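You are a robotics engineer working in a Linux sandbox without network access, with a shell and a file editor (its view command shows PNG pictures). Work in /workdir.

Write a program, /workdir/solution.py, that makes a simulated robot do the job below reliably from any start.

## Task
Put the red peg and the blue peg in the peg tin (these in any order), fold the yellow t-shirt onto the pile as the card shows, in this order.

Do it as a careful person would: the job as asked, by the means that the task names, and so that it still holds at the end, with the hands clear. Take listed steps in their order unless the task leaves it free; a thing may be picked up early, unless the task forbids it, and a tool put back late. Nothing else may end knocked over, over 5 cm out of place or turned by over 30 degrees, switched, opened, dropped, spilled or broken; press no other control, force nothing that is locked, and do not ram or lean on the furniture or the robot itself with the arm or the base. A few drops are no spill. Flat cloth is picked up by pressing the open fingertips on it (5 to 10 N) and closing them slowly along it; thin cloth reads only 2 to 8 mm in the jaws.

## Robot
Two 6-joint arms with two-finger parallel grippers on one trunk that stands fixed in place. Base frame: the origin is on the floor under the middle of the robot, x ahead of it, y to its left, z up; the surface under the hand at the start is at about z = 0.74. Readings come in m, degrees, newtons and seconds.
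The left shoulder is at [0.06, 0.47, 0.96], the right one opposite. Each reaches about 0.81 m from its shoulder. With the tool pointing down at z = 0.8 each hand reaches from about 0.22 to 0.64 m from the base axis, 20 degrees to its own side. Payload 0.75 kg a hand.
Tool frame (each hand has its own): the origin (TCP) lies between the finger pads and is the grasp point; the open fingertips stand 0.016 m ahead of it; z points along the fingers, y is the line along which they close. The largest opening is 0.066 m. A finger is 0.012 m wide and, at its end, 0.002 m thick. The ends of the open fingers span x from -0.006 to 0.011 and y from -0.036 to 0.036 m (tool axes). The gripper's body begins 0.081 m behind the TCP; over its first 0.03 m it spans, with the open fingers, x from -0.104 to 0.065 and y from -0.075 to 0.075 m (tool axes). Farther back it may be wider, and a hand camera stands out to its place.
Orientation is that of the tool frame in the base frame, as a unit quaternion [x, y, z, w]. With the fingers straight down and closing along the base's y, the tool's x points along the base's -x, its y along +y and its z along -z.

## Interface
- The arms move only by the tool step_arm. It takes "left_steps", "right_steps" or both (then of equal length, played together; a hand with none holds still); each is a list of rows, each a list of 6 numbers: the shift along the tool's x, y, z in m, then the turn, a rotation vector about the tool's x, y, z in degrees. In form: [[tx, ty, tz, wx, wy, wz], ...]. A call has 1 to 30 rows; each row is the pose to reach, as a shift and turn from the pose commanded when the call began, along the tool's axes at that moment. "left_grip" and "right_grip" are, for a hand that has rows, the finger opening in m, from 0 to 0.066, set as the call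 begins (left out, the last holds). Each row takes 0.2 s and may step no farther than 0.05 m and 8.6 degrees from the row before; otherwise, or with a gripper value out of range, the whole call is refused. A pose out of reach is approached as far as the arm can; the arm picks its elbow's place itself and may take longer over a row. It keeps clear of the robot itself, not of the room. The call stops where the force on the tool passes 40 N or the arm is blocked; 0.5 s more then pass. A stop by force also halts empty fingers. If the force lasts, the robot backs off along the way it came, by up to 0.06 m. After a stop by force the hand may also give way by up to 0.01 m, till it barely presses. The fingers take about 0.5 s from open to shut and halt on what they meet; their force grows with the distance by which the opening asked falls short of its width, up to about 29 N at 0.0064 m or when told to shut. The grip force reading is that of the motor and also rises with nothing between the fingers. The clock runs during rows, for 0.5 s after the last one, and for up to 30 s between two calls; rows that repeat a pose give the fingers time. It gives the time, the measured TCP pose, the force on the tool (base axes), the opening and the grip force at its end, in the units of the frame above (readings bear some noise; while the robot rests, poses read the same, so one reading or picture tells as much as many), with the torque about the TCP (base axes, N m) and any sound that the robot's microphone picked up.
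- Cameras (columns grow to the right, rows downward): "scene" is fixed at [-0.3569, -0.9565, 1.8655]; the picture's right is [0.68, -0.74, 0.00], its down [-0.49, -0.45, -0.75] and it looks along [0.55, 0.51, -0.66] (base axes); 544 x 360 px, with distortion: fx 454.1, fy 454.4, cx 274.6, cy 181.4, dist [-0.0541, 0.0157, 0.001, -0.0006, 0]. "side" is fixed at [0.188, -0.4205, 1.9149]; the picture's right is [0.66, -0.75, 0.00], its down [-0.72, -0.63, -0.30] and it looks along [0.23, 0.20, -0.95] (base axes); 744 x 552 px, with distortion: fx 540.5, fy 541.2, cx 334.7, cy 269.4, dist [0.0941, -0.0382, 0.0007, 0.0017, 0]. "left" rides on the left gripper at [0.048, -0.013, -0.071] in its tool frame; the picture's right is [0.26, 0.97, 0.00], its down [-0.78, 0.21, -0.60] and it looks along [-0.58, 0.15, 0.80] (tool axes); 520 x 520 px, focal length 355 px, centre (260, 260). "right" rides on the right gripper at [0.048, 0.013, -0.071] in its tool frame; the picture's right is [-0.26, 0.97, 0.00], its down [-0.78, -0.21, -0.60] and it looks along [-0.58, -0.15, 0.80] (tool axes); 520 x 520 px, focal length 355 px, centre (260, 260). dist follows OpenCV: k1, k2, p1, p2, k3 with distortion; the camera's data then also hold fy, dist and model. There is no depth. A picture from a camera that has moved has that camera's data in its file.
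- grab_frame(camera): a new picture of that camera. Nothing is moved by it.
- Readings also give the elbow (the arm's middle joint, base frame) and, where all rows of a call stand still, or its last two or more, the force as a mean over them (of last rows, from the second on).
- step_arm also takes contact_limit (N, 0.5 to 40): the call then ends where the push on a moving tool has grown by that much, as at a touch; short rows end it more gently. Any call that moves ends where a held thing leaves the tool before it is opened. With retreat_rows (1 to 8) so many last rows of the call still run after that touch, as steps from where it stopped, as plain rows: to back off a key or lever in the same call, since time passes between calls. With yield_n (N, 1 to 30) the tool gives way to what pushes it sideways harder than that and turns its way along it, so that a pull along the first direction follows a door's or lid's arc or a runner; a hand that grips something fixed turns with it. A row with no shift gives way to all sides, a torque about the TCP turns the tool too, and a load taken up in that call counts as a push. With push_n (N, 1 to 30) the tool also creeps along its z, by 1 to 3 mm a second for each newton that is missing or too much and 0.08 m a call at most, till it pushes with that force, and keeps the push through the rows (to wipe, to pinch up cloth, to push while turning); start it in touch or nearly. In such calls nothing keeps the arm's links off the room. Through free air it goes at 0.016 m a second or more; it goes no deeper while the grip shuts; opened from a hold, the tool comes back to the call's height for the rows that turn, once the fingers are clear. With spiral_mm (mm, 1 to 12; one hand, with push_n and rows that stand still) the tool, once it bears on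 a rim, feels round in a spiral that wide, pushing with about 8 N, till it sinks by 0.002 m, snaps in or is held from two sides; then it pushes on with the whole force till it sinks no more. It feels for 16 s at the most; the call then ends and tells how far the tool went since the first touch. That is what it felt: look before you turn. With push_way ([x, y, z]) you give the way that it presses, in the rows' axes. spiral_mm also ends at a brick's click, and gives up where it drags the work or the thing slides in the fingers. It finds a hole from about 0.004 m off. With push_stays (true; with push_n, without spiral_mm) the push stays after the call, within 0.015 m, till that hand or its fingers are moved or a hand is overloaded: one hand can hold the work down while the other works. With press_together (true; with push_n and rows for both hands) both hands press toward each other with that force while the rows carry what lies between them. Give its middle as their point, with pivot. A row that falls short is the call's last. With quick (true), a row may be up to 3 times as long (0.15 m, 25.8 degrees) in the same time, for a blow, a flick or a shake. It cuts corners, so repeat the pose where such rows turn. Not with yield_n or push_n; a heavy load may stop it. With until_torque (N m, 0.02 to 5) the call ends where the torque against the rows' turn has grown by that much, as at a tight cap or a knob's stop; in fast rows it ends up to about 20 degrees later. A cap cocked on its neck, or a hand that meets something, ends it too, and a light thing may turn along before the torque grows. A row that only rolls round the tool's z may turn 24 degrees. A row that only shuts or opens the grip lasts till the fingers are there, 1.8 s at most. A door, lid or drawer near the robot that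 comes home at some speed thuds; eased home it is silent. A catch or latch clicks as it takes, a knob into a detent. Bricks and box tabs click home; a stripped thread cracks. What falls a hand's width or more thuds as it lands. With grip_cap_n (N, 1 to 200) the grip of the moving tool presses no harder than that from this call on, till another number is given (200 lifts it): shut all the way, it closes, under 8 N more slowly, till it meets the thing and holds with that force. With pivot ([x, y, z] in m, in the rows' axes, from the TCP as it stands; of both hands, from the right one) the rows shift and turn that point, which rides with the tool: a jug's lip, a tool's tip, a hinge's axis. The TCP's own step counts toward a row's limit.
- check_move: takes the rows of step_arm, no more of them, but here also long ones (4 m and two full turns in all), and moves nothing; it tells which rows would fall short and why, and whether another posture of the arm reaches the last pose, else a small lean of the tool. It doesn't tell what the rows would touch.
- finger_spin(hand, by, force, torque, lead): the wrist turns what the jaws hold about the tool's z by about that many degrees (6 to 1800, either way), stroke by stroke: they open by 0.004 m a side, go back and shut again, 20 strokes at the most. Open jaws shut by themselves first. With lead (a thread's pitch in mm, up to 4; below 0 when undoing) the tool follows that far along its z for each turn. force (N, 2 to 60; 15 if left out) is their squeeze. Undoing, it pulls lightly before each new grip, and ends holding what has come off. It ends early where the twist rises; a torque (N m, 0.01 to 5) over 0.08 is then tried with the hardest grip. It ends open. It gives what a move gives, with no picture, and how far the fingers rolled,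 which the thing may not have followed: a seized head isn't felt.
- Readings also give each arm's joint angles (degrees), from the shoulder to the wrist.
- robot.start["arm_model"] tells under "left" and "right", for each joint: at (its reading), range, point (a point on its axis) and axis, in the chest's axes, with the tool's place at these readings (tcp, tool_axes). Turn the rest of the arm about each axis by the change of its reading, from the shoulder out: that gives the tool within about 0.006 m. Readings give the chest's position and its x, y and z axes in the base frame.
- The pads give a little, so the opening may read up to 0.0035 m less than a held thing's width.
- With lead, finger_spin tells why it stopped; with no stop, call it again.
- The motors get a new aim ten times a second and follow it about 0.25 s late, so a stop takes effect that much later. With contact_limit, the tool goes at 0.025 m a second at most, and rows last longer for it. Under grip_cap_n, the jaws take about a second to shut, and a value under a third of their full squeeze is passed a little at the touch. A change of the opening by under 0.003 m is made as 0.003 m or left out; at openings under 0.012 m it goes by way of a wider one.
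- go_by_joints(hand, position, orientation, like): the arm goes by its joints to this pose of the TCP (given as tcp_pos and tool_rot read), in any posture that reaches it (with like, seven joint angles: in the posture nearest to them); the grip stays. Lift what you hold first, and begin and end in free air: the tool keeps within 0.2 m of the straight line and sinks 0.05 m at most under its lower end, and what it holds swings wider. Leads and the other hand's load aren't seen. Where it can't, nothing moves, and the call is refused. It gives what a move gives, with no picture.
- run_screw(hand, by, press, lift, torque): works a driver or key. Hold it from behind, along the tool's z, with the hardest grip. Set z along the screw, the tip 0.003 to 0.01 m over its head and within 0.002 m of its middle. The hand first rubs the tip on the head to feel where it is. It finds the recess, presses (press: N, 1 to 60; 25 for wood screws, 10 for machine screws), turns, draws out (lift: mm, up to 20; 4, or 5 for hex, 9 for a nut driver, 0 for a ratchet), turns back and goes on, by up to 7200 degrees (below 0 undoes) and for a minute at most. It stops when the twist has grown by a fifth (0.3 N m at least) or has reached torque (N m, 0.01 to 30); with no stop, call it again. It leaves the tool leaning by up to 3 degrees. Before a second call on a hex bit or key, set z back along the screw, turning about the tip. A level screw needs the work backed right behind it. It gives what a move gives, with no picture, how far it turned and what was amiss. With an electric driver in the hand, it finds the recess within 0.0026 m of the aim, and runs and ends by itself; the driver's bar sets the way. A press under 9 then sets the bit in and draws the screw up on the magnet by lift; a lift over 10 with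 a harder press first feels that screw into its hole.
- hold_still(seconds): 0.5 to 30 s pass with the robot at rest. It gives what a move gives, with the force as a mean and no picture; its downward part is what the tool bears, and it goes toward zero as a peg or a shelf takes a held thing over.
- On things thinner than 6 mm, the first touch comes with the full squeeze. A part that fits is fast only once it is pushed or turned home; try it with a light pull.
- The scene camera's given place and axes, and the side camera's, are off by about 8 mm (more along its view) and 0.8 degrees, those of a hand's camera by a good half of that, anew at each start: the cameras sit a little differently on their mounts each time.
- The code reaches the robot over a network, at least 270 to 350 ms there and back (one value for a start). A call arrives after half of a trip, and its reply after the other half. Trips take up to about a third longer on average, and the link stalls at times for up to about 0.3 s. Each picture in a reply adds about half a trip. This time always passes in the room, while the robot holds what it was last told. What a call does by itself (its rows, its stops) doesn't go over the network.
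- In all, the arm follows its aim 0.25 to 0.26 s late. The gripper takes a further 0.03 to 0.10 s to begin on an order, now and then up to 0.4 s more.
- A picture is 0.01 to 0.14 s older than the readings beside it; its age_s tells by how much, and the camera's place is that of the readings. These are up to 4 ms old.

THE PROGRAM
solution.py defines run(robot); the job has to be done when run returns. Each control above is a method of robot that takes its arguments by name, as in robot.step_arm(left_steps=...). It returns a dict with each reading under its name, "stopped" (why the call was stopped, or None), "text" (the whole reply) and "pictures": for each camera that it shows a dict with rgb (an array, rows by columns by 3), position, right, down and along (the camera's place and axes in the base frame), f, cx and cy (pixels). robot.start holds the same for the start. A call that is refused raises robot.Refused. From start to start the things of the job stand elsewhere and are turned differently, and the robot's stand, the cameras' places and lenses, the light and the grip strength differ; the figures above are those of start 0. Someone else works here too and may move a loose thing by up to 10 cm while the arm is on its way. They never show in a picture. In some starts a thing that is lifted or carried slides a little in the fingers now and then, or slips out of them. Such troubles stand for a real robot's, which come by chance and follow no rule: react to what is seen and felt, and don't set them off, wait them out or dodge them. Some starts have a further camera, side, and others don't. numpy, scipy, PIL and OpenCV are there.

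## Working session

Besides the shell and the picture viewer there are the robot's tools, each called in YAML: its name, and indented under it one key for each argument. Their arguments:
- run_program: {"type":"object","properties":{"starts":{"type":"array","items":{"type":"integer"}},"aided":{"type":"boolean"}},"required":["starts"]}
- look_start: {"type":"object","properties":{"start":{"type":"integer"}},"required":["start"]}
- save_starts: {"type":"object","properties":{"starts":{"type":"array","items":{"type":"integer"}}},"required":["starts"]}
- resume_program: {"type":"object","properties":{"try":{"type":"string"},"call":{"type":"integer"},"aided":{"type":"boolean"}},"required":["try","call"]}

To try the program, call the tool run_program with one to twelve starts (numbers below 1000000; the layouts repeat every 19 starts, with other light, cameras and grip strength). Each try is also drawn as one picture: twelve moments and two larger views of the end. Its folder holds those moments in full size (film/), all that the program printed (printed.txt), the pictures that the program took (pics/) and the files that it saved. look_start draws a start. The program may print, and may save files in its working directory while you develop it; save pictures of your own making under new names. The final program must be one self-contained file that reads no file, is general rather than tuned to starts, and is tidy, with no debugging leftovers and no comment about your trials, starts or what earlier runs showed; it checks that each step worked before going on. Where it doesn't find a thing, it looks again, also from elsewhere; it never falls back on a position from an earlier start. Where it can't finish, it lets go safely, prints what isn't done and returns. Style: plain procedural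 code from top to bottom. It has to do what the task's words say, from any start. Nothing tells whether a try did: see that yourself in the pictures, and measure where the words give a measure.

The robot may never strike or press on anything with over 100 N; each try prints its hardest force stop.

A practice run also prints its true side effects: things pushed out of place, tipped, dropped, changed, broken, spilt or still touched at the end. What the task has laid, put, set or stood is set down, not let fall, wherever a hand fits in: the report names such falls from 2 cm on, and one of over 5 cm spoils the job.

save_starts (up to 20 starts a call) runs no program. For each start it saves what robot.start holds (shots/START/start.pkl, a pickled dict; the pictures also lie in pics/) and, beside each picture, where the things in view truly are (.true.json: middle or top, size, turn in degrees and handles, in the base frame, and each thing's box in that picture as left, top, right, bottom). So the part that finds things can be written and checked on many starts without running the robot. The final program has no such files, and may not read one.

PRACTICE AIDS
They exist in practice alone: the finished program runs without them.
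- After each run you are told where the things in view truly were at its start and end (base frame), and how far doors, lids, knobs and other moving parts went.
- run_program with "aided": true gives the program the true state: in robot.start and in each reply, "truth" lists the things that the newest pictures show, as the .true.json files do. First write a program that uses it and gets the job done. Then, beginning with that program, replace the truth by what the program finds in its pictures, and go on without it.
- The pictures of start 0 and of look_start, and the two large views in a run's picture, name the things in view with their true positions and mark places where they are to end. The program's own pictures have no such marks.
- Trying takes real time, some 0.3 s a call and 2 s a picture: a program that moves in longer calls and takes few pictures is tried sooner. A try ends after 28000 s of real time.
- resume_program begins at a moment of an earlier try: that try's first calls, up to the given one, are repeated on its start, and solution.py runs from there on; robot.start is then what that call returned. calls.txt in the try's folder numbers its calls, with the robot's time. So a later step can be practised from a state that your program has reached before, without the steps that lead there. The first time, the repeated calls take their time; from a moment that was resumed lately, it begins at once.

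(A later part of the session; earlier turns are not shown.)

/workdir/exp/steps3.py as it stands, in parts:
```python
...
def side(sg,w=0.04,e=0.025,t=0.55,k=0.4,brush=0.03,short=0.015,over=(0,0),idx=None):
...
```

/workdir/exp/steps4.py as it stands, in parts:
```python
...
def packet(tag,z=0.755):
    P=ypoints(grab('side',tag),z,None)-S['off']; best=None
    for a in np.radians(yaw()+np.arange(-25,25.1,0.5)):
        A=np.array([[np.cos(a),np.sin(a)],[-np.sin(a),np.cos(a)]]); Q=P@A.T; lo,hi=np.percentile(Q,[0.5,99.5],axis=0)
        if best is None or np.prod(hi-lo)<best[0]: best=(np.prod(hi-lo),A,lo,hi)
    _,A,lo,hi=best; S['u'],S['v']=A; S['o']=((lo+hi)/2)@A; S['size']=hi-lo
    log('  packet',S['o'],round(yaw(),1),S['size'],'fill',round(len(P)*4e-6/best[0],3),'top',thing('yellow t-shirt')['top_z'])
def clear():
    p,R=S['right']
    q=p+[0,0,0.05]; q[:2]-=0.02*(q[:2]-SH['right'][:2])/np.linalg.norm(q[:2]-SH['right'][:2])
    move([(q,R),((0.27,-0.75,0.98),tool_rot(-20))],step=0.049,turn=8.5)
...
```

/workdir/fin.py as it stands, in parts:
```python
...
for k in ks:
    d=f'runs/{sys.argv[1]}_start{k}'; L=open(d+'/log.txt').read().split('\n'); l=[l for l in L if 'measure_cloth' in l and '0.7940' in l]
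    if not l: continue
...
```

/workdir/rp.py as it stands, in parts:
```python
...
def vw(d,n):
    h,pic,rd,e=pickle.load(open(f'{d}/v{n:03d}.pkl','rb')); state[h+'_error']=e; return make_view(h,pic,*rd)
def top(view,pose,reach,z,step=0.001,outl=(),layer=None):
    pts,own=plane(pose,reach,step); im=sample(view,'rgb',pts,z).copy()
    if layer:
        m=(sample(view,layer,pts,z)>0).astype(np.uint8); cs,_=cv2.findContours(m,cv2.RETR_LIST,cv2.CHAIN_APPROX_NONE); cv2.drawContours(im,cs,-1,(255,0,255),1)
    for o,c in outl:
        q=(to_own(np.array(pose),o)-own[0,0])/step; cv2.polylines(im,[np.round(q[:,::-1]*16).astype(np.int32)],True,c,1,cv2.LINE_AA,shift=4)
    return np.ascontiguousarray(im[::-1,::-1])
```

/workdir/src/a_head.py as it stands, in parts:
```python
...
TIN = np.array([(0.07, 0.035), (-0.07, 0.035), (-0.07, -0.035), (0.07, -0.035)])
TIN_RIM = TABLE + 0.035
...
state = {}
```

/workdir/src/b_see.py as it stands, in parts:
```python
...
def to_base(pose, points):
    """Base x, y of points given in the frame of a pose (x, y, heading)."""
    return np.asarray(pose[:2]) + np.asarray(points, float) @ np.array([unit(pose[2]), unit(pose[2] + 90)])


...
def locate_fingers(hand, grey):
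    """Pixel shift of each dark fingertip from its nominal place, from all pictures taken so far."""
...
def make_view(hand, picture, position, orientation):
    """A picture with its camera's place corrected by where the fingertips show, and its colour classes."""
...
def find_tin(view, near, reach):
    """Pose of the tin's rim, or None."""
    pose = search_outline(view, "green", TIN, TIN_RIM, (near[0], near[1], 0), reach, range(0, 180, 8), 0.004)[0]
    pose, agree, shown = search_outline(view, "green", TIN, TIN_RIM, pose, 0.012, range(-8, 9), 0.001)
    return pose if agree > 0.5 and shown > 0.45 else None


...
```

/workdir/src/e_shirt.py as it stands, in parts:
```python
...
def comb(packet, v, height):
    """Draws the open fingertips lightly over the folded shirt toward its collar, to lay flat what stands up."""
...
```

View /workdir/v/a.png

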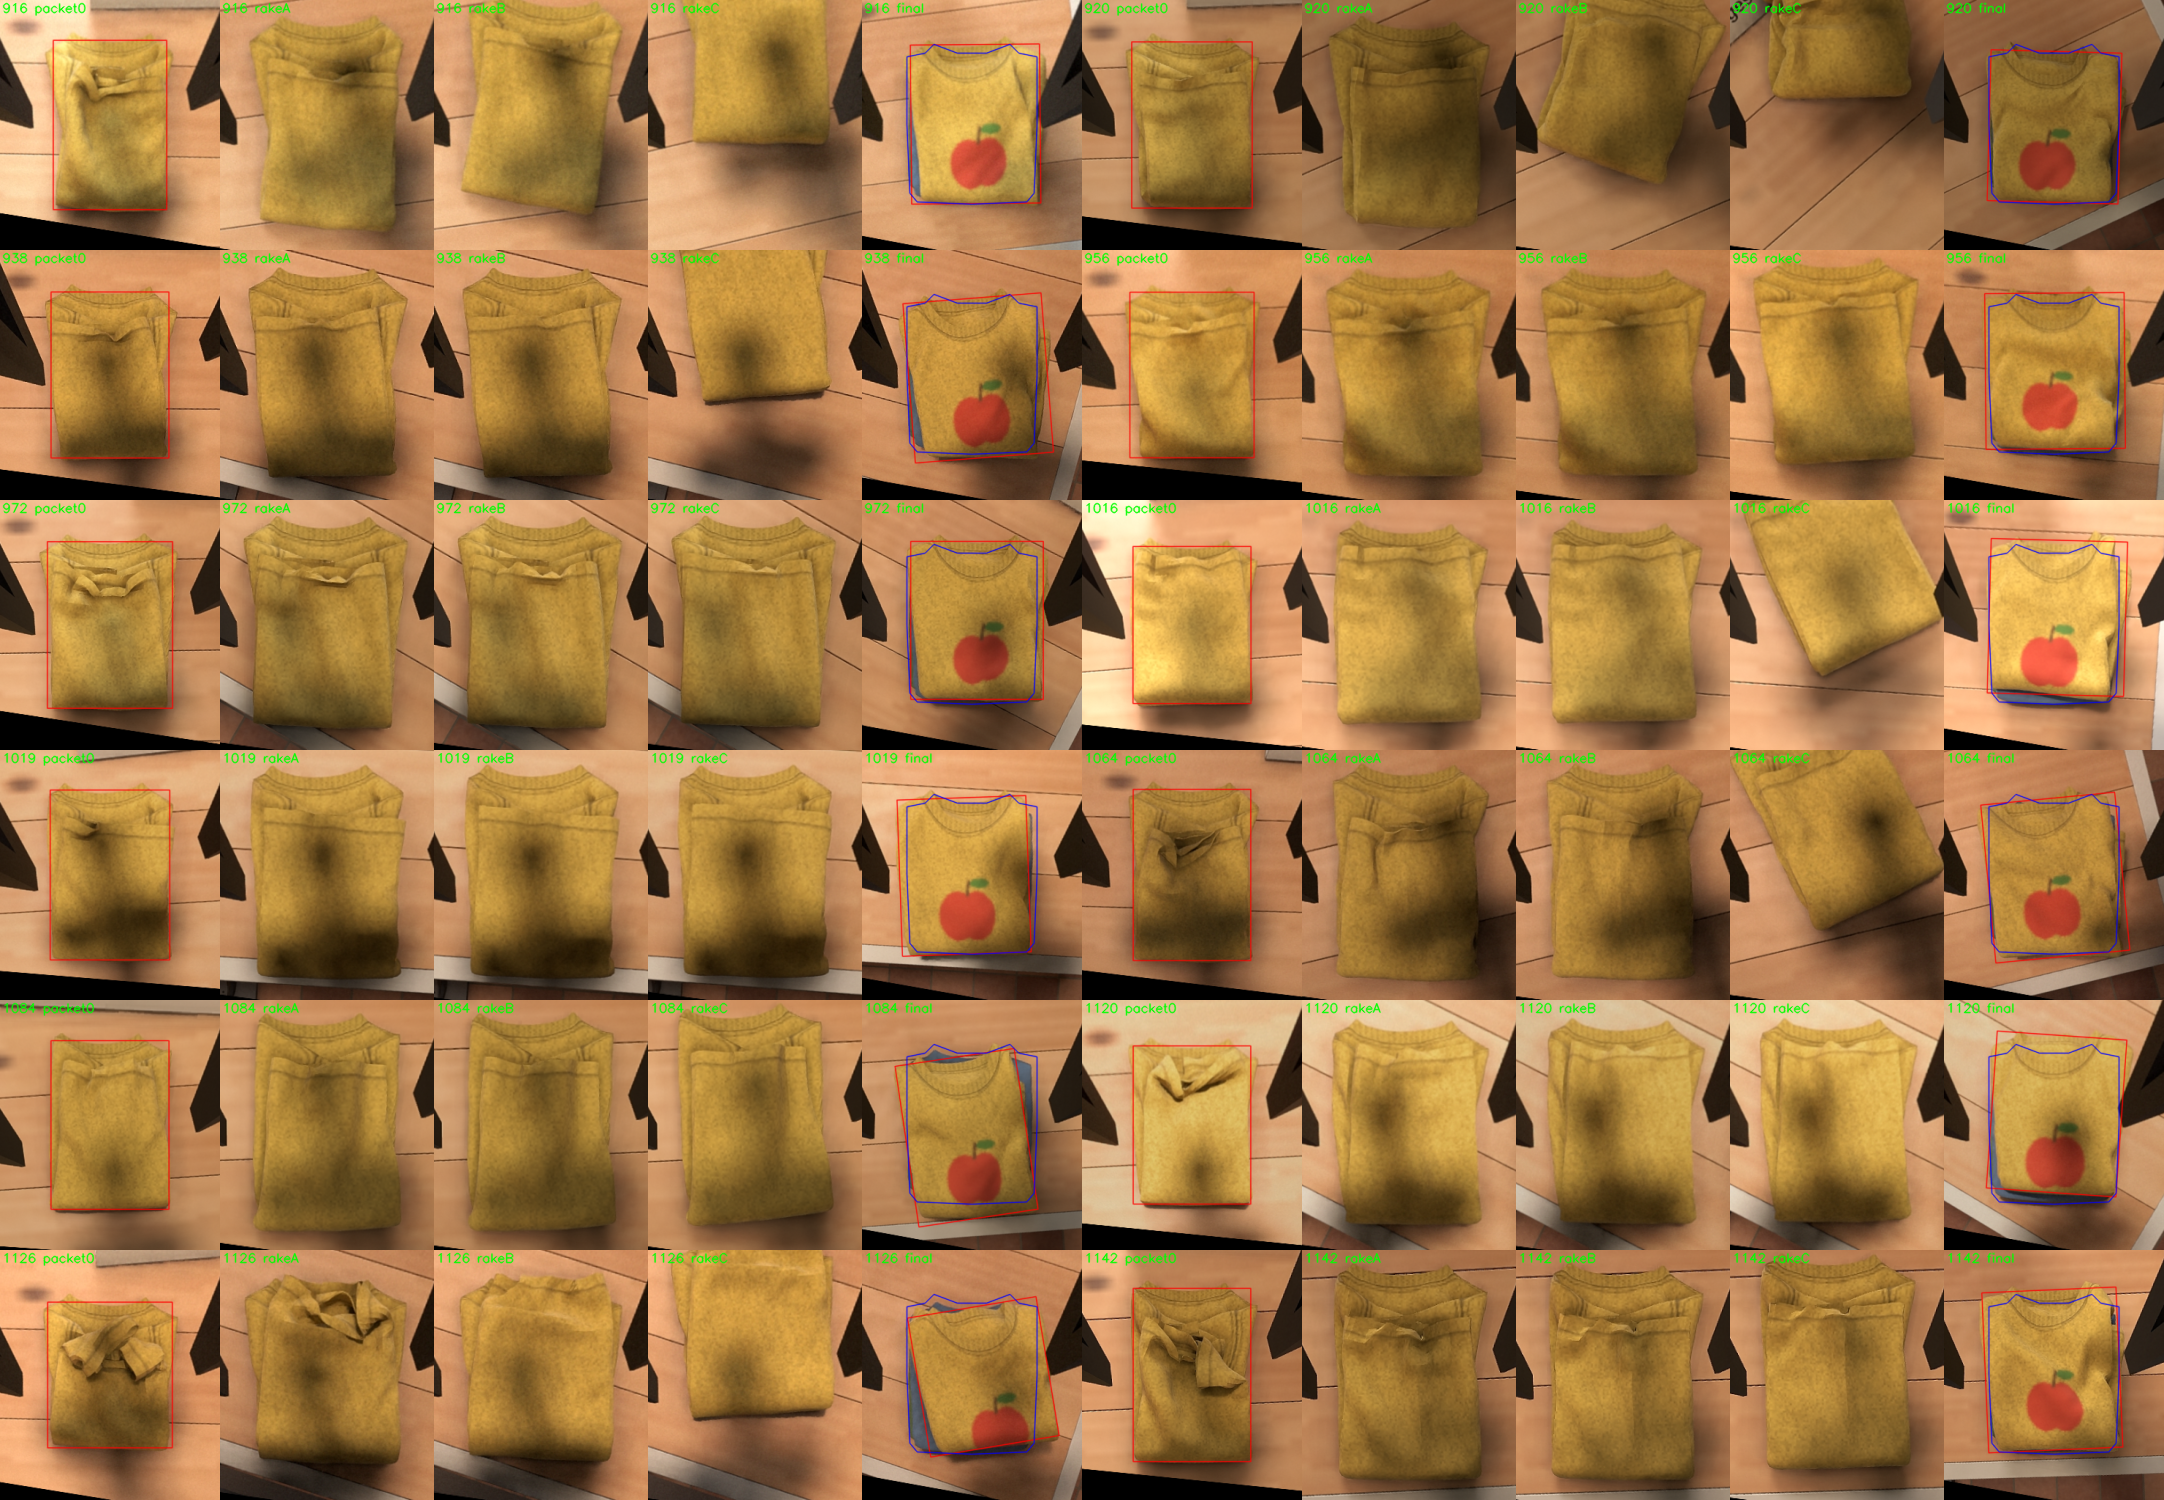

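```bash
cd /workdir
for k in 1064 1142 1126 1120; do echo == $k; sed -n '1,/find_shirt/p' runs/025_start$k/log.txt | grep -v "  mv" | cut -c1-150 | head -48; done; cat rp.py
```

```text
== 1064
VARIANT 0 {'hv': 0.004, 'cvl': 0.022, 'rise': None, 'knots': [(0.04, 0.025, 3), (0.2, 0.07, -12), (0.4, 0.125, -25), (0.6, 0.145, -25), (0.8, 0.125, -
4.1 #3 find_tin(view,(0.4400,0.1200),0.3300) -> [ 0.372  0.053 88.   ]
7.0 #5 find_tin(view,[ 0.372  0.053 88.   ],0.1200) -> [ 0.387  0.067 90.   ]
9.7 #7 find_tin(view,[ 0.387  0.067 90.   ],0.0800) -> [ 0.373  0.056 87.   ]
ERR left [-1.1865 -0.8692 -8.522 ]
9.7 #7 calibrate[..] -> [ 0.393  0.068 96.421]
9.7 #7 in_tin(view,red,[ 0.393  0.068 96.421]) -> False
9.7 #7 in_tin(view,blue,[ 0.393  0.068 96.421]) -> False
12.0 #9 find_peg(view,red,(0.4400,0.1200),(0.2500,0.3600)) -> [   0.318    0.194 -152.766]
15.5 #11 find_peg(view,red,[   0.318    0.194 -152.766],0.1500) -> [   0.319    0.206 -148.741]
32.1 #22 carry_peg([   0.319    0.206 -148.741],[ 0.393  0.068 96.421],1) -> [0.383 0.066 0.766]
36.7 #24 find_tin(view,(0.4400,0.1200),0.3300) -> [ 0.383  0.067 91.   ]
39.3 #26 find_tin(view,[ 0.383  0.067 91.   ],0.1200) -> [ 0.385  0.063 95.   ]
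39.3 #26 in_tin(view,red,[ 0.385  0.063 95.   ]) -> True
39.3 #26 in_tin(view,blue,[ 0.385  0.063 95.   ]) -> False
41.9 #28 find_peg(view,blue,(0.4400,0.1200),(0.2500,0.3600)) -> None
44.0 #30 find_peg(view,blue,(0.4400,0.1200),(0.2500,0.3600)) -> [  0.277   0.005 110.068]
46.8 #32 find_peg(view,blue,[  0.277   0.005 110.068],0.1500) -> [  0.28    0.013 113.91 ]
63.2 #43 carry_peg([  0.28    0.013 113.91 ],[ 0.385  0.063 95.   ],-1.0000) -> [0.397 0.063 0.765]
65.4 #45 find_tin(view,(0.4400,0.1200),0.3300) -> None
67.3 #47 find_tin(view,(0.4400,0.1200),0.3300) -> None
69.3 #49 find_tin(view,(0.4400,0.1200),0.3300) -> None
72.0 #51 find_tin(view,(0.4400,0.1200),0.3300) -> None
75.0 #53 find_tin(view,(0.4400,0.1200),0.3300) -> None
77.5 #55 find_tin(view,(0.4400,0.1200),0.3300) -> None
79.7 #57 find_tin(view,(0.4400,0.1200),0.3300) -> None
82.6 #59 find_tin(view,(0.4400,0.1200),0.3300) -> None
87.8 #62 find_shirt(view) -> [ 0.218 -0.29   3.53 ]
== 1142
VARIANT 0 {'hv': 0.004, 'cvl': 0.022, 'rise': None, 'knots': [(0.04, 0.025, 3), (0.2, 0.07, -12), (0.4, 0.125, -25), (0.6, 0.145, -25), (0.8, 0.125, -
4.4 #3 find_tin(view,(0.4400,0.1200),0.3300) -> [ 0.452  0.136 92.   ]
7.2 #5 find_tin(view,[ 0.452  0.136 92.   ],0.1200) -> [ 0.458  0.12  92.   ]
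10.0 #7 find_tin(view,[ 0.458  0.12  92.   ],0.0800) -> [ 0.45   0.132 92.   ]
ERR left [-5.4015  4.3481 -5.5915]
10.0 #7 calibrate[..] -> [  0.462   0.11  100.382]
10.0 #7 in_tin(view,red,[  0.462   0.11  100.382]) -> False
10.0 #7 in_tin(view,blue,[  0.462   0.11  100.382]) -> False
12.2 #9 find_peg(view,red,(0.4400,0.1200),(0.2500,0.3600)) -> None
14.5 #11 find_peg(view,red,(0.4400,0.1200),(0.2500,0.3600)) -> [  0.298   0.046 334.155]
17.2 #13 find_peg(view,red,[  0.298   0.046 334.155],0.1500) -> [  0.292   0.064 335.96 ]
34.8 #24 carry_peg([  0.292   0.064 335.96 ],[  0.462   0.11  100.382],1) -> [0.45  0.108 0.764]
36.9 #26 find_tin(view,(0.4400,0.1200),0.3300) -> [  0.464   0.11  101.   ]
39.5 #28 find_tin(view,[  0.464   0.11  101.   ],0.1200) -> [ 0.455  0.105 99.   ]
39.5 #28 in_tin(view,red,[ 0.455  0.105 99.   ]) -> True
39.5 #28 in_tin(view,blue,[ 0.455  0.105 99.   ]) -> False
42.3 #30 find_peg(view,blue,(0.4400,0.1200),(0.2500,0.3600)) -> [ 0.451  0.281 16.035]
45.6 #32 find_peg(view,blue,[ 0.451  0.281 16.035],0.1500) -> [ 0.459  0.282 11.728]
64.1 #43 carry_peg([ 0.459  0.282 11.728],[ 0.455  0.105 99.   ],1.0000) -> [0.452 0.099 0.777]
69.1 #45 find_tin(view,(0.4400,0.1200),0.3300) -> [  0.468   0.108 101.   ]
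71.8 #47 find_tin(view,[  0.468   0.108 101.   ],0.1200) -> [  0.459   0.105 100.   ]
71.8 #47 in_tin(view,red,[  0.459   0.105 100.   ]) -> True
71.8 #47 in_tin(view,blue,[  0.459   0.105 100.   ]) -> True
77.4 #50 find_shirt(view) -> [ 0.26  -0.252  2.674]
== 1126
VARIANT 1 {'hv': 0.004, 'cvl': 0.022, 'rise': None, 'knots': [(0.04, 0.025, 3), (0.2, 0.07, -12), (0.4, 0.125, -25), (0.6, 0.145, -25), (0.8, 0.125, -
3.1 #3 find_tin(view,(0.4400,0.1200),0.3300) -> [ 0.39  0.01 92.  ]
5.7 #5 find_tin(view,[ 0.39  0.01 92.  ],0.1200) -> [ 0.39   0.014 94.   ]
8.2 #7 find_tin(view,[ 0.39   0.014 94.   ],0.0800) -> [ 0.383  0.012 93.   ]
ERR left [-0.5146 -1.7586 -1.2003]
8.2 #7 calibrate[..] -> [ 0.394  0.015 94.04 ]
8.2 #7 in_tin(view,red,[ 0.394  0.015 94.04 ]) -> False
8.2 #7 in_tin(view,blue,[ 0.394  0.015 94.04 ]) -> False
10.2 #9 find_peg(view,red,(0.4400,0.1200),(0.2500,0.3600)) -> [   0.277    0.135 -147.824]
13.8 #11 find_peg(view,red,[   0.277    0.135 -147.824],0.1500) -> [   0.272    0.146 -145.201]
30.6 #22 carry_peg([   0.272    0.146 -145.201],[ 0.394  0.015 94.04 ],1) -> [0.384 0.016 0.762]
35.2 #24 find_tin(view,(0.4400,0.1200),0.3300) -> [ 0.384  0.016 91.   ]
37.6 #26 find_tin(view,[ 0.384  0.016 91.   ],0.1200) -> [ 0.386  0.015 92.   ]
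37.6 #26 in_tin(view,red,[ 0.386  0.015 92.   ]) -> True
37.6 #26 in_tin(view,blue,[ 0.386  0.015 92.   ]) -> False
40.1 #28 find_peg(view,blue,(0.4400,0.1200),(0.2500,0.3600)) -> None
42.0 #30 find_peg(view,blue,(0.4400,0.1200),(0.2500,0.3600)) -> None
44.7 #32 find_peg(view,blue,(0.4400,0.1200),(0.2500,0.3600)) -> None
47.7 #34 find_peg(view,blue,(0.4400,0.1200),(0.2500,0.3600)) -> [ 0.253 -0.087 29.566]
50.3 #36 find_peg(view,blue,(0.4400,0.1200),(0.2500,0.3600)) -> None
52.5 #38 find_peg(view,blue,(0.4400,0.1200),(0.2500,0.3600)) -> None
55.3 #40 find_peg(view,blue,(0.4400,0.1200),(0.2500,0.3600)) -> None
58.0 #42 find_tin(view,(0.4400,0.1200),0.3300) -> [ 0.384  0.016 91.   ]
60.4 #44 find_tin(view,[ 0.384  0.016 91.   ],0.1200) -> [ 0.386  0.015 92.   ]
60.4 #44 in_tin(view,red,[ 0.386  0.015 92.   ]) -> True
60.4 #44 in_tin(view,blue,[ 0.386  0.015 92.   ]) -> False
63.1 #46 find_peg(view,blue,(0.4400,0.1200),(0.2500,0.3600)) -> None
65.0 #48 find_peg(view,blue,(0.4400,0.1200),(0.2500,0.3600)) -> None
67.9 #50 find_peg(view,blue,(0.4400,0.1200),(0.2500,0.3600)) -> None
70.8 #52 find_peg(view,blue,(0.4400,0.1200),(0.2500,0.3600)) -> [ 0.254 -0.088 32.09 ]
73.3 #54 find_peg(view,blue,(0.4400,0.1200),(0.2500,0.3600)) -> None
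75.5 #56 find_peg(view,blue,(0.4400,0.1200),(0.2500,0.3600)) -> None
78.2 #58 find_peg(view,blue,(0.4400,0.1200),(0.2500,0.3600)) -> None
81.0 #60 find_tin(view,(0.4400,0.1200),0.3300) -> [ 0.384  0.016 91.   ]
83.4 #62 find_tin(view,[ 0.384  0.016 91.   ],0.1200) -> [ 0.386  0.016 91.   ]
83.4 #62 in_tin(view,red,[ 0.386  0.016 91.   ]) -> True
83.4 #62 in_tin(view,blue,[ 0.386  0.016 91.   ]) -> False
86.1 #64 find_peg(view,blue,(0.4400,0.1200),(0.2500,0.3600)) -> None
88.2 #66 find_peg(view,blue,(0.4400,0.1200),(0.2500,0.3600)) -> None
90.8 #68 find_peg(view,blue,(0.4400,0.1200),(0.2500,0.3600)) -> None
93.7 #70 find_peg(view,blue,(0.4400,0.1200),(0.2500,0.3600)) -> [ 0.254 -0.087 31.679]
96.5 #72 find_peg(view,blue,(0.4400,0.1200),(0.2500,0.3600)) -> None
98.6 #74 find_peg(view,blue,(0.4400,0.1200),(0.2500,0.3600)) -> None
101.5 #76 find_peg(view,blue,(0.4400,0.1200),(0.2500,0.3600)) -> None
104.2 #78 find_tin(view,(0.4400,0.1200),0.3300) -> [ 0.384  0.016 91.   ]
106.6 #80 find_tin(view,[ 0.384  0.016 91.   ],0.1200) -> [ 0.386  0.015 92.   ]
106.6 #80 in_tin(view,red,[ 0.386  0.015 92.   ]) -> True
106.6 #80 in_tin(view,blue,[ 0.386  0.015 92.   ]) -> False
== 1120
VARIANT 0 {'hv': 0.004, 'cvl': 0.022, 'rise': None, 'knots': [(0.04, 0.025, 3), (0.2, 0.07, -12), (0.4, 0.125, -25), (0.6, 0.145, -25), (0.8, 0.125, -
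4.0 #3 find_tin(view,(0.4400,0.1200),0.3300) -> None
6.1 #5 find_tin(view,(0.4400,0.1200),0.3300) -> None
8.9 #7 find_tin(view,(0.4400,0.1200),0.3300) -> None
11.8 #9 find_tin(view,(0.4400,0.1200),0.3300) -> None
14.3 #11 find_tin(view,(0.4400,0.1200),0.3300) -> None
16.5 #13 find_tin(view,(0.4400,0.1200),0.3300) -> None
19.4 #15 find_tin(view,(0.4400,0.1200),0.3300) -> None
24.8 #18 find_shirt(view) -> [ 0.368 -0.342  5.535]
# replay helper: views from a run folder
import glob,re,pickle,json,numpy as np,cv2
from tools import sheet,save,loadpic
exec(''.join(open(f).read() for f in sorted(glob.glob('/workdir/src/[a-e]_*.py'))))
np.set_printoptions(precision=3,suppress=True,linewidth=170)
def vw(d,n):
    h,pic,rd,e=pickle.load(open(f'{d}/v{n:03d}.pkl','rb')); state[h+'_error']=e; return make_view(h,pic,*rd)
def top(view,pose,reach,z,step=0.001,outl=(),layer=None):
    pts,own=plane(pose,reach,step); im=sample(view,'rgb',pts,z).copy()
    if layer:
        m=(sample(view,layer,pts,z)>0).astype(np.uint8); cs,_=cv2.findContours(m,cv2.RETR_LIST,cv2.CHAIN_APPROX_NONE); cv2.drawContours(im,cs,-1,(255,0,255),1)
    for o,c in outl:
        q=(to_own(np.array(pose),o)-own[0,0])/step; cv2.polylines(im,[np.round(q[:,::-1]*16).astype(np.int32)],True,c,1,cv2.LINE_AA,shift=4)
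    return np.ascontiguousarray(im[::-1,::-1])
```

```bash
cd /workdir; cat > t15.py <<'E'
import sys
from rp import *
ims=[]
for a in sys.argv[2:]:
    k,n=a.split(':'); state.clear(); v=vw(f'runs/{sys.argv[1]}_start{k}',int(n)); im=v['rgb'].copy(); cv2.putText(im,a,(2,14),0,0.5,(0,255,0),1); ims.append(im)
while len(ims)%4: ims.append(ims[0]*0)
cv2.imwrite('v/a.png',np.vstack([np.hstack(ims[i:i+4]) for i in range(0,len(ims),4)])[...,::-1])
E
python3 t15.py 025 1064:3 1064:5 1064:45 1064:26 1120:3 1120:11 1142:5 1142:47
```

```text
(no output)
```

View /workdir/v/a.png

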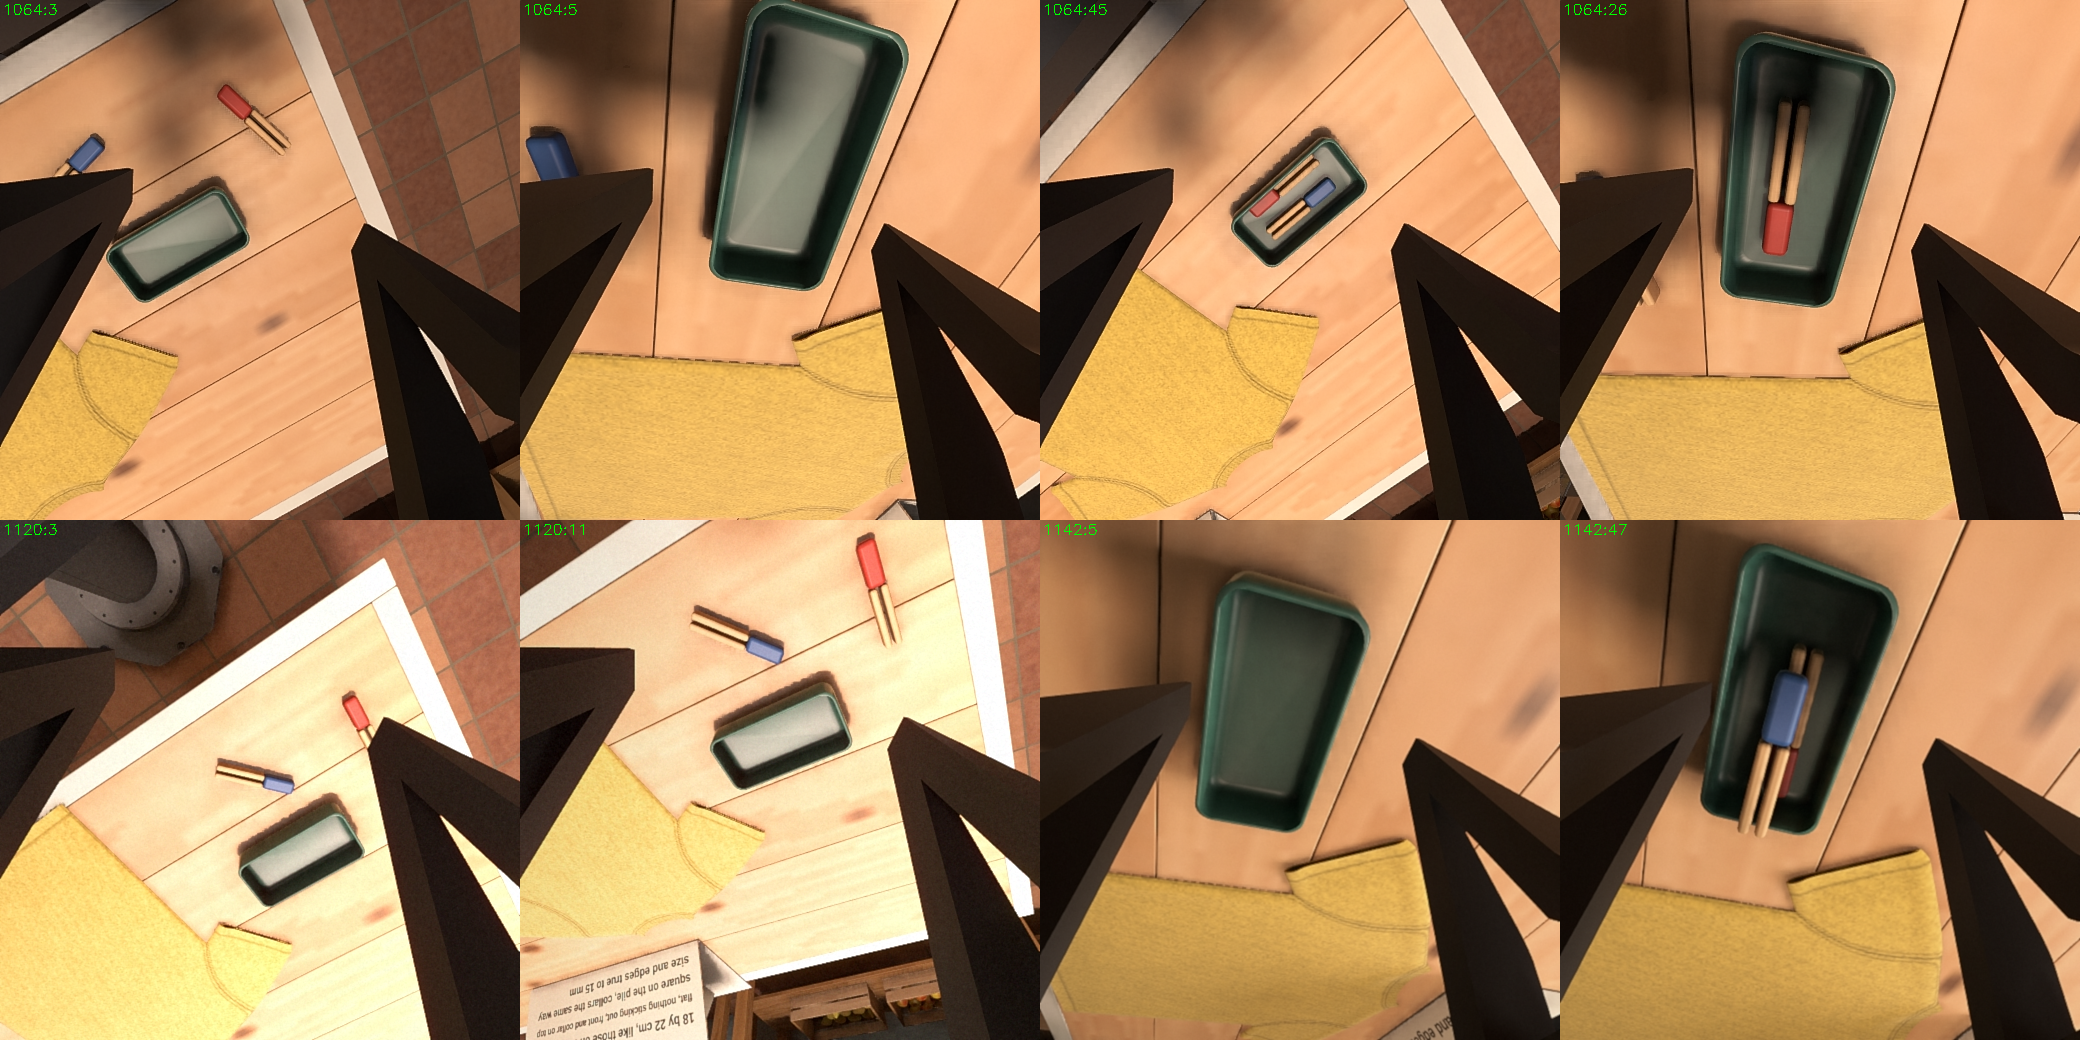

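```bash
cd /workdir; ls runs/025_start1142 | head -20; cat runs/025_start1142/printed.txt | head; ls shots | head -30 | tr '\n' ' '; cat > t16.py <<'E'
import sys
from rp import *
ims=[]
for k,ns,tin in ((1142,(3,5,7,28),(0.445,0.12,90)),(1064,(3,5,7,26),(0.395,0.07,90))):
  for n in ns:
    state.clear(); v=vw(f'runs/025_start{k}',n); state['left_error']=np.zeros(3)
    t=find_tin(v,tin,0.1); print(k,n,v['tool'][0],v['tool'][1][:,2],t)
    im=top(v,tin,(0.11,0.09),TIN_RIM,0.0005,outl=[(to_base(tin,TIN),(0,0,255))]+([(to_base(t,TIN),(255,0,0))] if t is not None else []),layer='green'); ims.append(im)
cv2.imwrite('v/a.png',np.vstack([np.hstack(ims[i:i+4]) for i in range(0,len(ims),4)])[...,::-1])
E
python3 t16.py; grep -h "find_peg(view,red" runs/025_start1019/log.txt
```

```text
calls.txt
film
film.png
log.txt
o01_slR.png
o02_half.png
o03_slL.png
o04_strip.png
o05_packet.png
o06_packet.png
o07_rakeA.png
o08_rakeB.png
o09_rakeC.png
o10_final.png
pics
printed.txt
solution.py
v003.pkl
v005.pkl
v007.pkl
0 1 10 11 12 13 14 15 16 17 18 2 3 4 5 6 7 8 9 1142 3 [0.34  0.142 1.053] [-0.241  0.233 -0.942] [ 0.452  0.135 92.   ]
1142 5 [0.452 0.169 0.865] [ 0.004 -0.004 -1.   ] [ 0.457  0.121 90.   ]
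1142 7 [0.372 0.146 1.062] [-0.144  0.127 -0.981] [ 0.449  0.133 92.   ]
1142 28 [0.459 0.142 0.866] [-0.016  0.114 -0.993] None
1064 3 [0.339 0.142 1.054] [-0.241  0.236 -0.941] [ 0.371  0.053 88.   ]
1064 5 [0.373 0.088 0.868] [ 0.01  -0.004 -1.   ] [ 0.388  0.066 90.   ]
1064 7 [0.323 0.093 1.068] [-0.148  0.189 -0.971] [ 0.372  0.056 88.   ]
1064 26 [0.385 0.102 0.869] [-0.017  0.007 -1.   ] [ 0.377  0.065 86.   ]
11.7 #9 find_peg(view,red,(0.4400,0.1200),(0.2500,0.3600)) -> [ 0.431  0.009 67.512]
15.2 #11 find_peg(view,red,[ 0.431  0.009 67.512],0.1500) -> [ 0.432  0.007 67.032]
```

View /workdir/v/a.png

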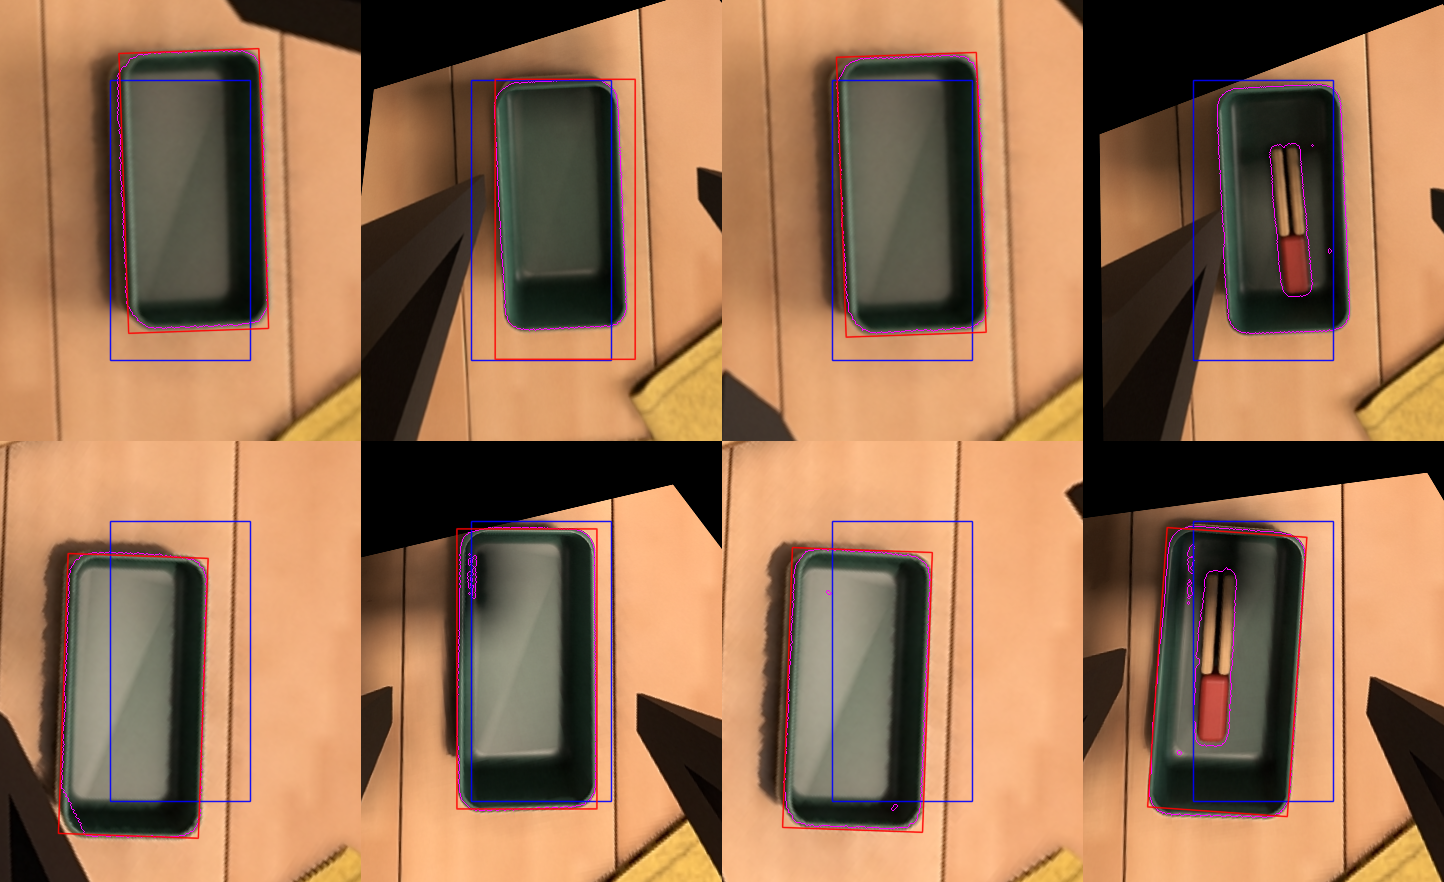

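```bash
cd /workdir; cat > t17.py <<'E'
import sys
from rp import *
for d in sorted(glob.glob('runs/025_*')):
  out=[]
  for hand in ('left','right'):
    state.clear(); fs=[f for f in sorted(glob.glob(d+'/v*.pkl')) if pickle.load(open(f,'rb'))[0]==hand][:4]
    for f in fs:
        h,pic,rd,e=pickle.load(open(f,'rb')); v=make_view(h,pic,*rd)
    sh=locate_fingers(hand,v['grey'])
    out.append(f"{hand[0]} f={pic['f']:.0f} c={pic['cx']:.0f},{pic['cy']:.0f} {pic['rgb'].shape[:2]} at={((np.array(pic['position'])-rd[0])@rd[1]*1000).round()} al={(np.array(pic['along'])@rd[1]).round(2)} sh={None if sh is None else np.array(sh).ravel()} corr={((v['position']-pic['position'])@v['axes'].T*1000).round()}")
  print(d[-4:],*out,sep='\n     ')
E
python3 t17.py
```

```text
1016
     l f=355 c=260,260 (520, 520) at=[ 47. -13. -71.] al=[-0.57  0.15  0.81] sh=[  4  -9   1 -14] corr=[-1.  3.  2.]
     r f=355 c=260,260 (520, 520) at=[ 48.  13. -72.] al=[-0.58 -0.15  0.8 ] sh=[-22  13 -18  11] corr=[ 5. -4.  2.]
1019
     l f=355 c=260,260 (520, 520) at=[ 47. -13. -72.] al=[-0.58  0.15  0.8 ] sh=[  1  14 -16  10] corr=[ 2. -4.  6.]
     r f=355 c=260,260 (520, 520) at=[ 49.  14. -71.] al=[-0.57 -0.15  0.8 ] sh=[-19  -2  -8  -6] corr=[4. 0. 5.]
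1064
     l f=355 c=260,260 (520, 520) at=[ 48. -13. -71.] al=[-0.58  0.15  0.8 ] sh=[-13   2  -8   4] corr=[ 3. -0. -3.]
     r f=355 c=260,260 (520, 520) at=[ 48.  13. -71.] al=[-0.58 -0.15  0.8 ] sh=[-21   3   7  -5] corr=[ 2. -2. 11.]
1084
     l f=355 c=260,260 (520, 520) at=[ 48. -12. -71.] al=[-0.58  0.16  0.8 ] sh=[-2  8 10 11] corr=[-1. -2. -5.]
     r f=355 c=260,260 (520, 520) at=[ 49.  13. -71.] al=[-0.58 -0.15  0.8 ] sh=[ 2  7 26 -1] corr=[-3. -2.  9.]
1120
     l f=355 c=260,260 (520, 520) at=[ 48. -14. -71.] al=[-0.58  0.15  0.8 ] sh=[  6 -26 -25 -40] corr=[ 2.  6. 11.]
     r f=355 c=260,260 (520, 520) at=[ 48.  12. -72.] al=[-0.58 -0.15  0.8 ] sh=[12 -4  2 -5] corr=[-2.  2. -4.]
1126
     l f=355 c=260,260 (520, 520) at=[ 49. -14. -71.] al=[-0.57  0.15  0.8 ] sh=[ 2  3  3 -1] corr=[-1. -0.  0.]
     r f=355 c=260,260 (520, 520) at=[ 48.  12. -71.] al=[-0.57 -0.15  0.8 ] sh=[ 5 -3 13 -8] corr=[-2.  1.  3.]
1142
     l f=355 c=260,260 (520, 520) at=[ 49. -12. -70.] al=[-0.57  0.16  0.8 ] sh=[-1 -3  9 -2] corr=[-1.  1. -4.]
     r f=355 c=260,260 (520, 520) at=[ 49.  12. -71.] al=[-0.57 -0.16  0.81] sh=[6 4 8 2] corr=[-2. -1.  1.]
t916
     l f=355 c=260,260 (520, 520) at=[ 47. -14. -71.] al=[-0.58  0.15  0.8 ] sh=[23 -1 24 -1] corr=[-6.  0.  1.]
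     r f=355 c=260,260 (520, 520) at=[ 48.  13. -72.] al=[-0.58 -0.15  0.8 ] sh=[18  7 13  7] corr=[-4. -1. -3.]
t920
     l f=355 c=260,260 (520, 520) at=[ 47. -13. -71.] al=[-0.58  0.15  0.8 ] sh=[  3   9 -11   5] corr=[ 1. -3.  5.]
     r f=355 c=260,260 (520, 520) at=[ 49.  13. -73.] al=[-0.58 -0.15  0.8 ] sh=[ 0 -7  2 -7] corr=[-0.  2.  1.]
t938
     l f=355 c=260,260 (520, 520) at=[ 50. -14. -70.] al=[-0.58  0.15  0.8 ] sh=[ -1 -18  10 -21] corr=[-1.  6. -4.]
     r f=355 c=260,260 (520, 520) at=[ 48.  13. -71.] al=[-0.58 -0.15  0.8 ] sh=[-17   5 -23   4] corr=[ 5. -1. -1.]
t956
     l f=355 c=260,260 (520, 520) at=[ 48. -12. -71.] al=[-0.57  0.15  0.8 ] sh=[-6 -3  1 -6] corr=[ 1.  2. -3.]
     r f=355 c=260,260 (520, 520) at=[ 49.  13. -72.] al=[-0.58 -0.15  0.8 ] sh=[ -4 -12   6 -16] corr=[-0.  3.  4.]
t972
     l f=355 c=260,260 (520, 520) at=[ 49. -13. -69.] al=[-0.57  0.15  0.8 ] sh=[ 0  0  3 -3] corr=[-0.  1. -1.]
     r f=355 c=260,260 (520, 520) at=[ 48.  12. -71.] al=[-0.58 -0.15  0.8 ] sh=[ 2 -3  1 -8] corr=[-0.  1.  0.]
```

```bash
cd /workdir; cat tools.py | head -30; python3 -c "
import json,glob
print(open(glob.glob('shots/2/pics/*side.true.json')[0] if glob.glob('shots/2/pics/*side.true.json') else glob.glob('shots/2/pics/*.true.json')[0]).read()[:1800])"; cat t14.py | head -30
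```

```text
import numpy as np, cv2, pickle, json, glob
from PIL import Image
def project(cam, P):
    P=np.asarray(P,float)
    d=P-np.asarray(cam['position'])
    x=d@np.asarray(cam['right']); y=d@np.asarray(cam['down']); z=d@np.asarray(cam['along'])
    z=np.where(z<1e-3,1e-3,z)
    x=x/z;y=y/z
    if 'dist' in cam:
        k1,k2,p1,p2,k3=cam['dist']
        r2=np.minimum(x*x+y*y,2.0)
        s=1+k1*r2+k2*r2*r2+k3*r2**3
        x,y=x*s+2*p1*x*y+p2*(r2+2*x*x), y*s+p1*(r2+2*y*y)+2*p2*x*y
    return np.stack([cam['cx']+cam['f']*x, cam['cy']+cam.get('fy',cam['f'])*y],-1)
def ortho(cam,z=0.742,xr=(0.1,0.95),yr=(-0.95,0.5),res=0.001):
    xs=np.arange(xr[1],xr[0],-res); ys=np.arange(yr[1],yr[0],-res)
    X,Y=np.meshgrid(xs,ys,indexing='ij')
    uv=project(cam,np.stack([X,Y,np.full_like(X,z)],-1)).astype(np.float32)
    return cv2.remap(cam['rgb'],uv[...,0]-0.5,uv[...,1]-0.5,cv2.INTER_CUBIC)
def grid(im,xr=(0.1,0.95),yr=(-0.95,0.5),res=0.001,step=0.1):
    im=im.copy()
    for x in np.arange(np.ceil(xr[0]/step)*step,xr[1],step):
        r=int(round((xr[1]-x)/res)); 
        for y in np.arange(np.ceil(yr[0]/step)*step,yr[1],step):
            c=int(round((yr[1]-y)/res)); cv2.drawMarker(im,(c,r),(0,0,255),cv2.MARKER_CROSS,7,1)
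        cv2.putText(im,f'{x:.2f}',(2,r),0,0.4,(0,255,255))
    for y in np.arange(np.ceil(yr[0]/step)*step,yr[1],step):
        c=int(round((yr[1]-y)/res)); cv2.putText(im,f'{y:.2f}',(c-15,12),0,0.4,(0,255,255))
    return im
def start(i): return pickle.load(open(f'/workdir/shots/{i}/start.pkl','rb'))
{"time_s": 0.0, "things": [{"name": "red peg", "centre": [0.291, 0.068, 0.748], "size": [0.09, 0.016, 0.016], "yaw": -33.0, "tilt": 0, "foot_top_z": [0.74, 0.756], "box": [338, 364, 353, 409]}, {"name": "wash tin", "top": [0.445, 0.12, 0.744], "size": [0.134, 0.064], "yaw": -90.0}, {"name": "blue peg", "centre": [0.454, 0.281, 0.748], "size": [0.09, 0.016, 0.016], "yaw": 5.0, "tilt": 0, "foot_top_z": [0.74, 0.756], "box": [200, 386, 236, 421]}, {"name": "yellow t-shirt", "centre": [0.481, -0.23, 0.742], "corners": [[0.241, -0.076, 0.742], [0.259, -0.408, 0.742], [0.609, -0.476, 0.743], [0.583, 0.028, 0.743]], "top_z": 0.748, "own_corners": [[0.259, -0.408, 0.742], [0.241, -0.076, 0.742], [0.583, 0.028, 0.743], [0.609, -0.476, 0.743]], "lies_open": 1.0, "neck": [0.684, -0.219, 0.742], "box": [268, 140, 503, 357]}, {"name": "peg tin", "centre": [0.445, 0.12, 0.757], "size": [0.14, 0.07, 0.035], "yaw": -90.0, "tilt": 0, "foot_top_z": [0.74, 0.775], "box": [244, 318, 311, 381]}]}
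# t14.py RUN [starts]: hem close-up over the packet it gave
import sys
from rp import *
ims=[]
ks=sys.argv[2].split(',') if len(sys.argv)>2 else sorted((d.split('start')[-1] for d in glob.glob(f'runs/{sys.argv[1]}_*')),key=int)
for k in ks:
    d=f'runs/{sys.argv[1]}_start{k}'; L=open(d+'/log.txt').read().split('\n')
    i=[j for j,l in enumerate(L) if 'edge_offset' in l and '0.7440' in l]
    if not i: continue
    i=i[0]
    n=int(re.search(r'#(\d+)',L[i]).group(1)); p=[float(x) for x in re.search(r'\[(.*?)\]',L[i]).group(1).split()]; off=float(L[i].split('->')[1]) if 'None' not in L[i] else 0
    state.clear(); v=vw(d,n); h=float(L[i].split('],')[1].split(',')[0])-180
    im=top(v,(p[0]+0.02,p[1],h),(0.05,0.075),TABLE+.003,0.0005,outl=[(to_base((p[0],p[1],h),[(-off,-.006),(-off,.006)]),(255,0,0))]); cv2.putText(im,k,(2,14),0,0.5,(0,255,0),1)
    pk=cv2.imread(sorted(glob.glob(d+'/o*_packet.png'))[0])[...,::-1][40:-50]
    ims.append(np.vstack([im,pk]))
while len(ims)%6: ims.append(ims[0]*0)
cv2.imwrite('v/a.png',np.vstack([np.hstack(ims[i:i+6]) for i in range(0,len(ims),6)])[...,::-1])
```

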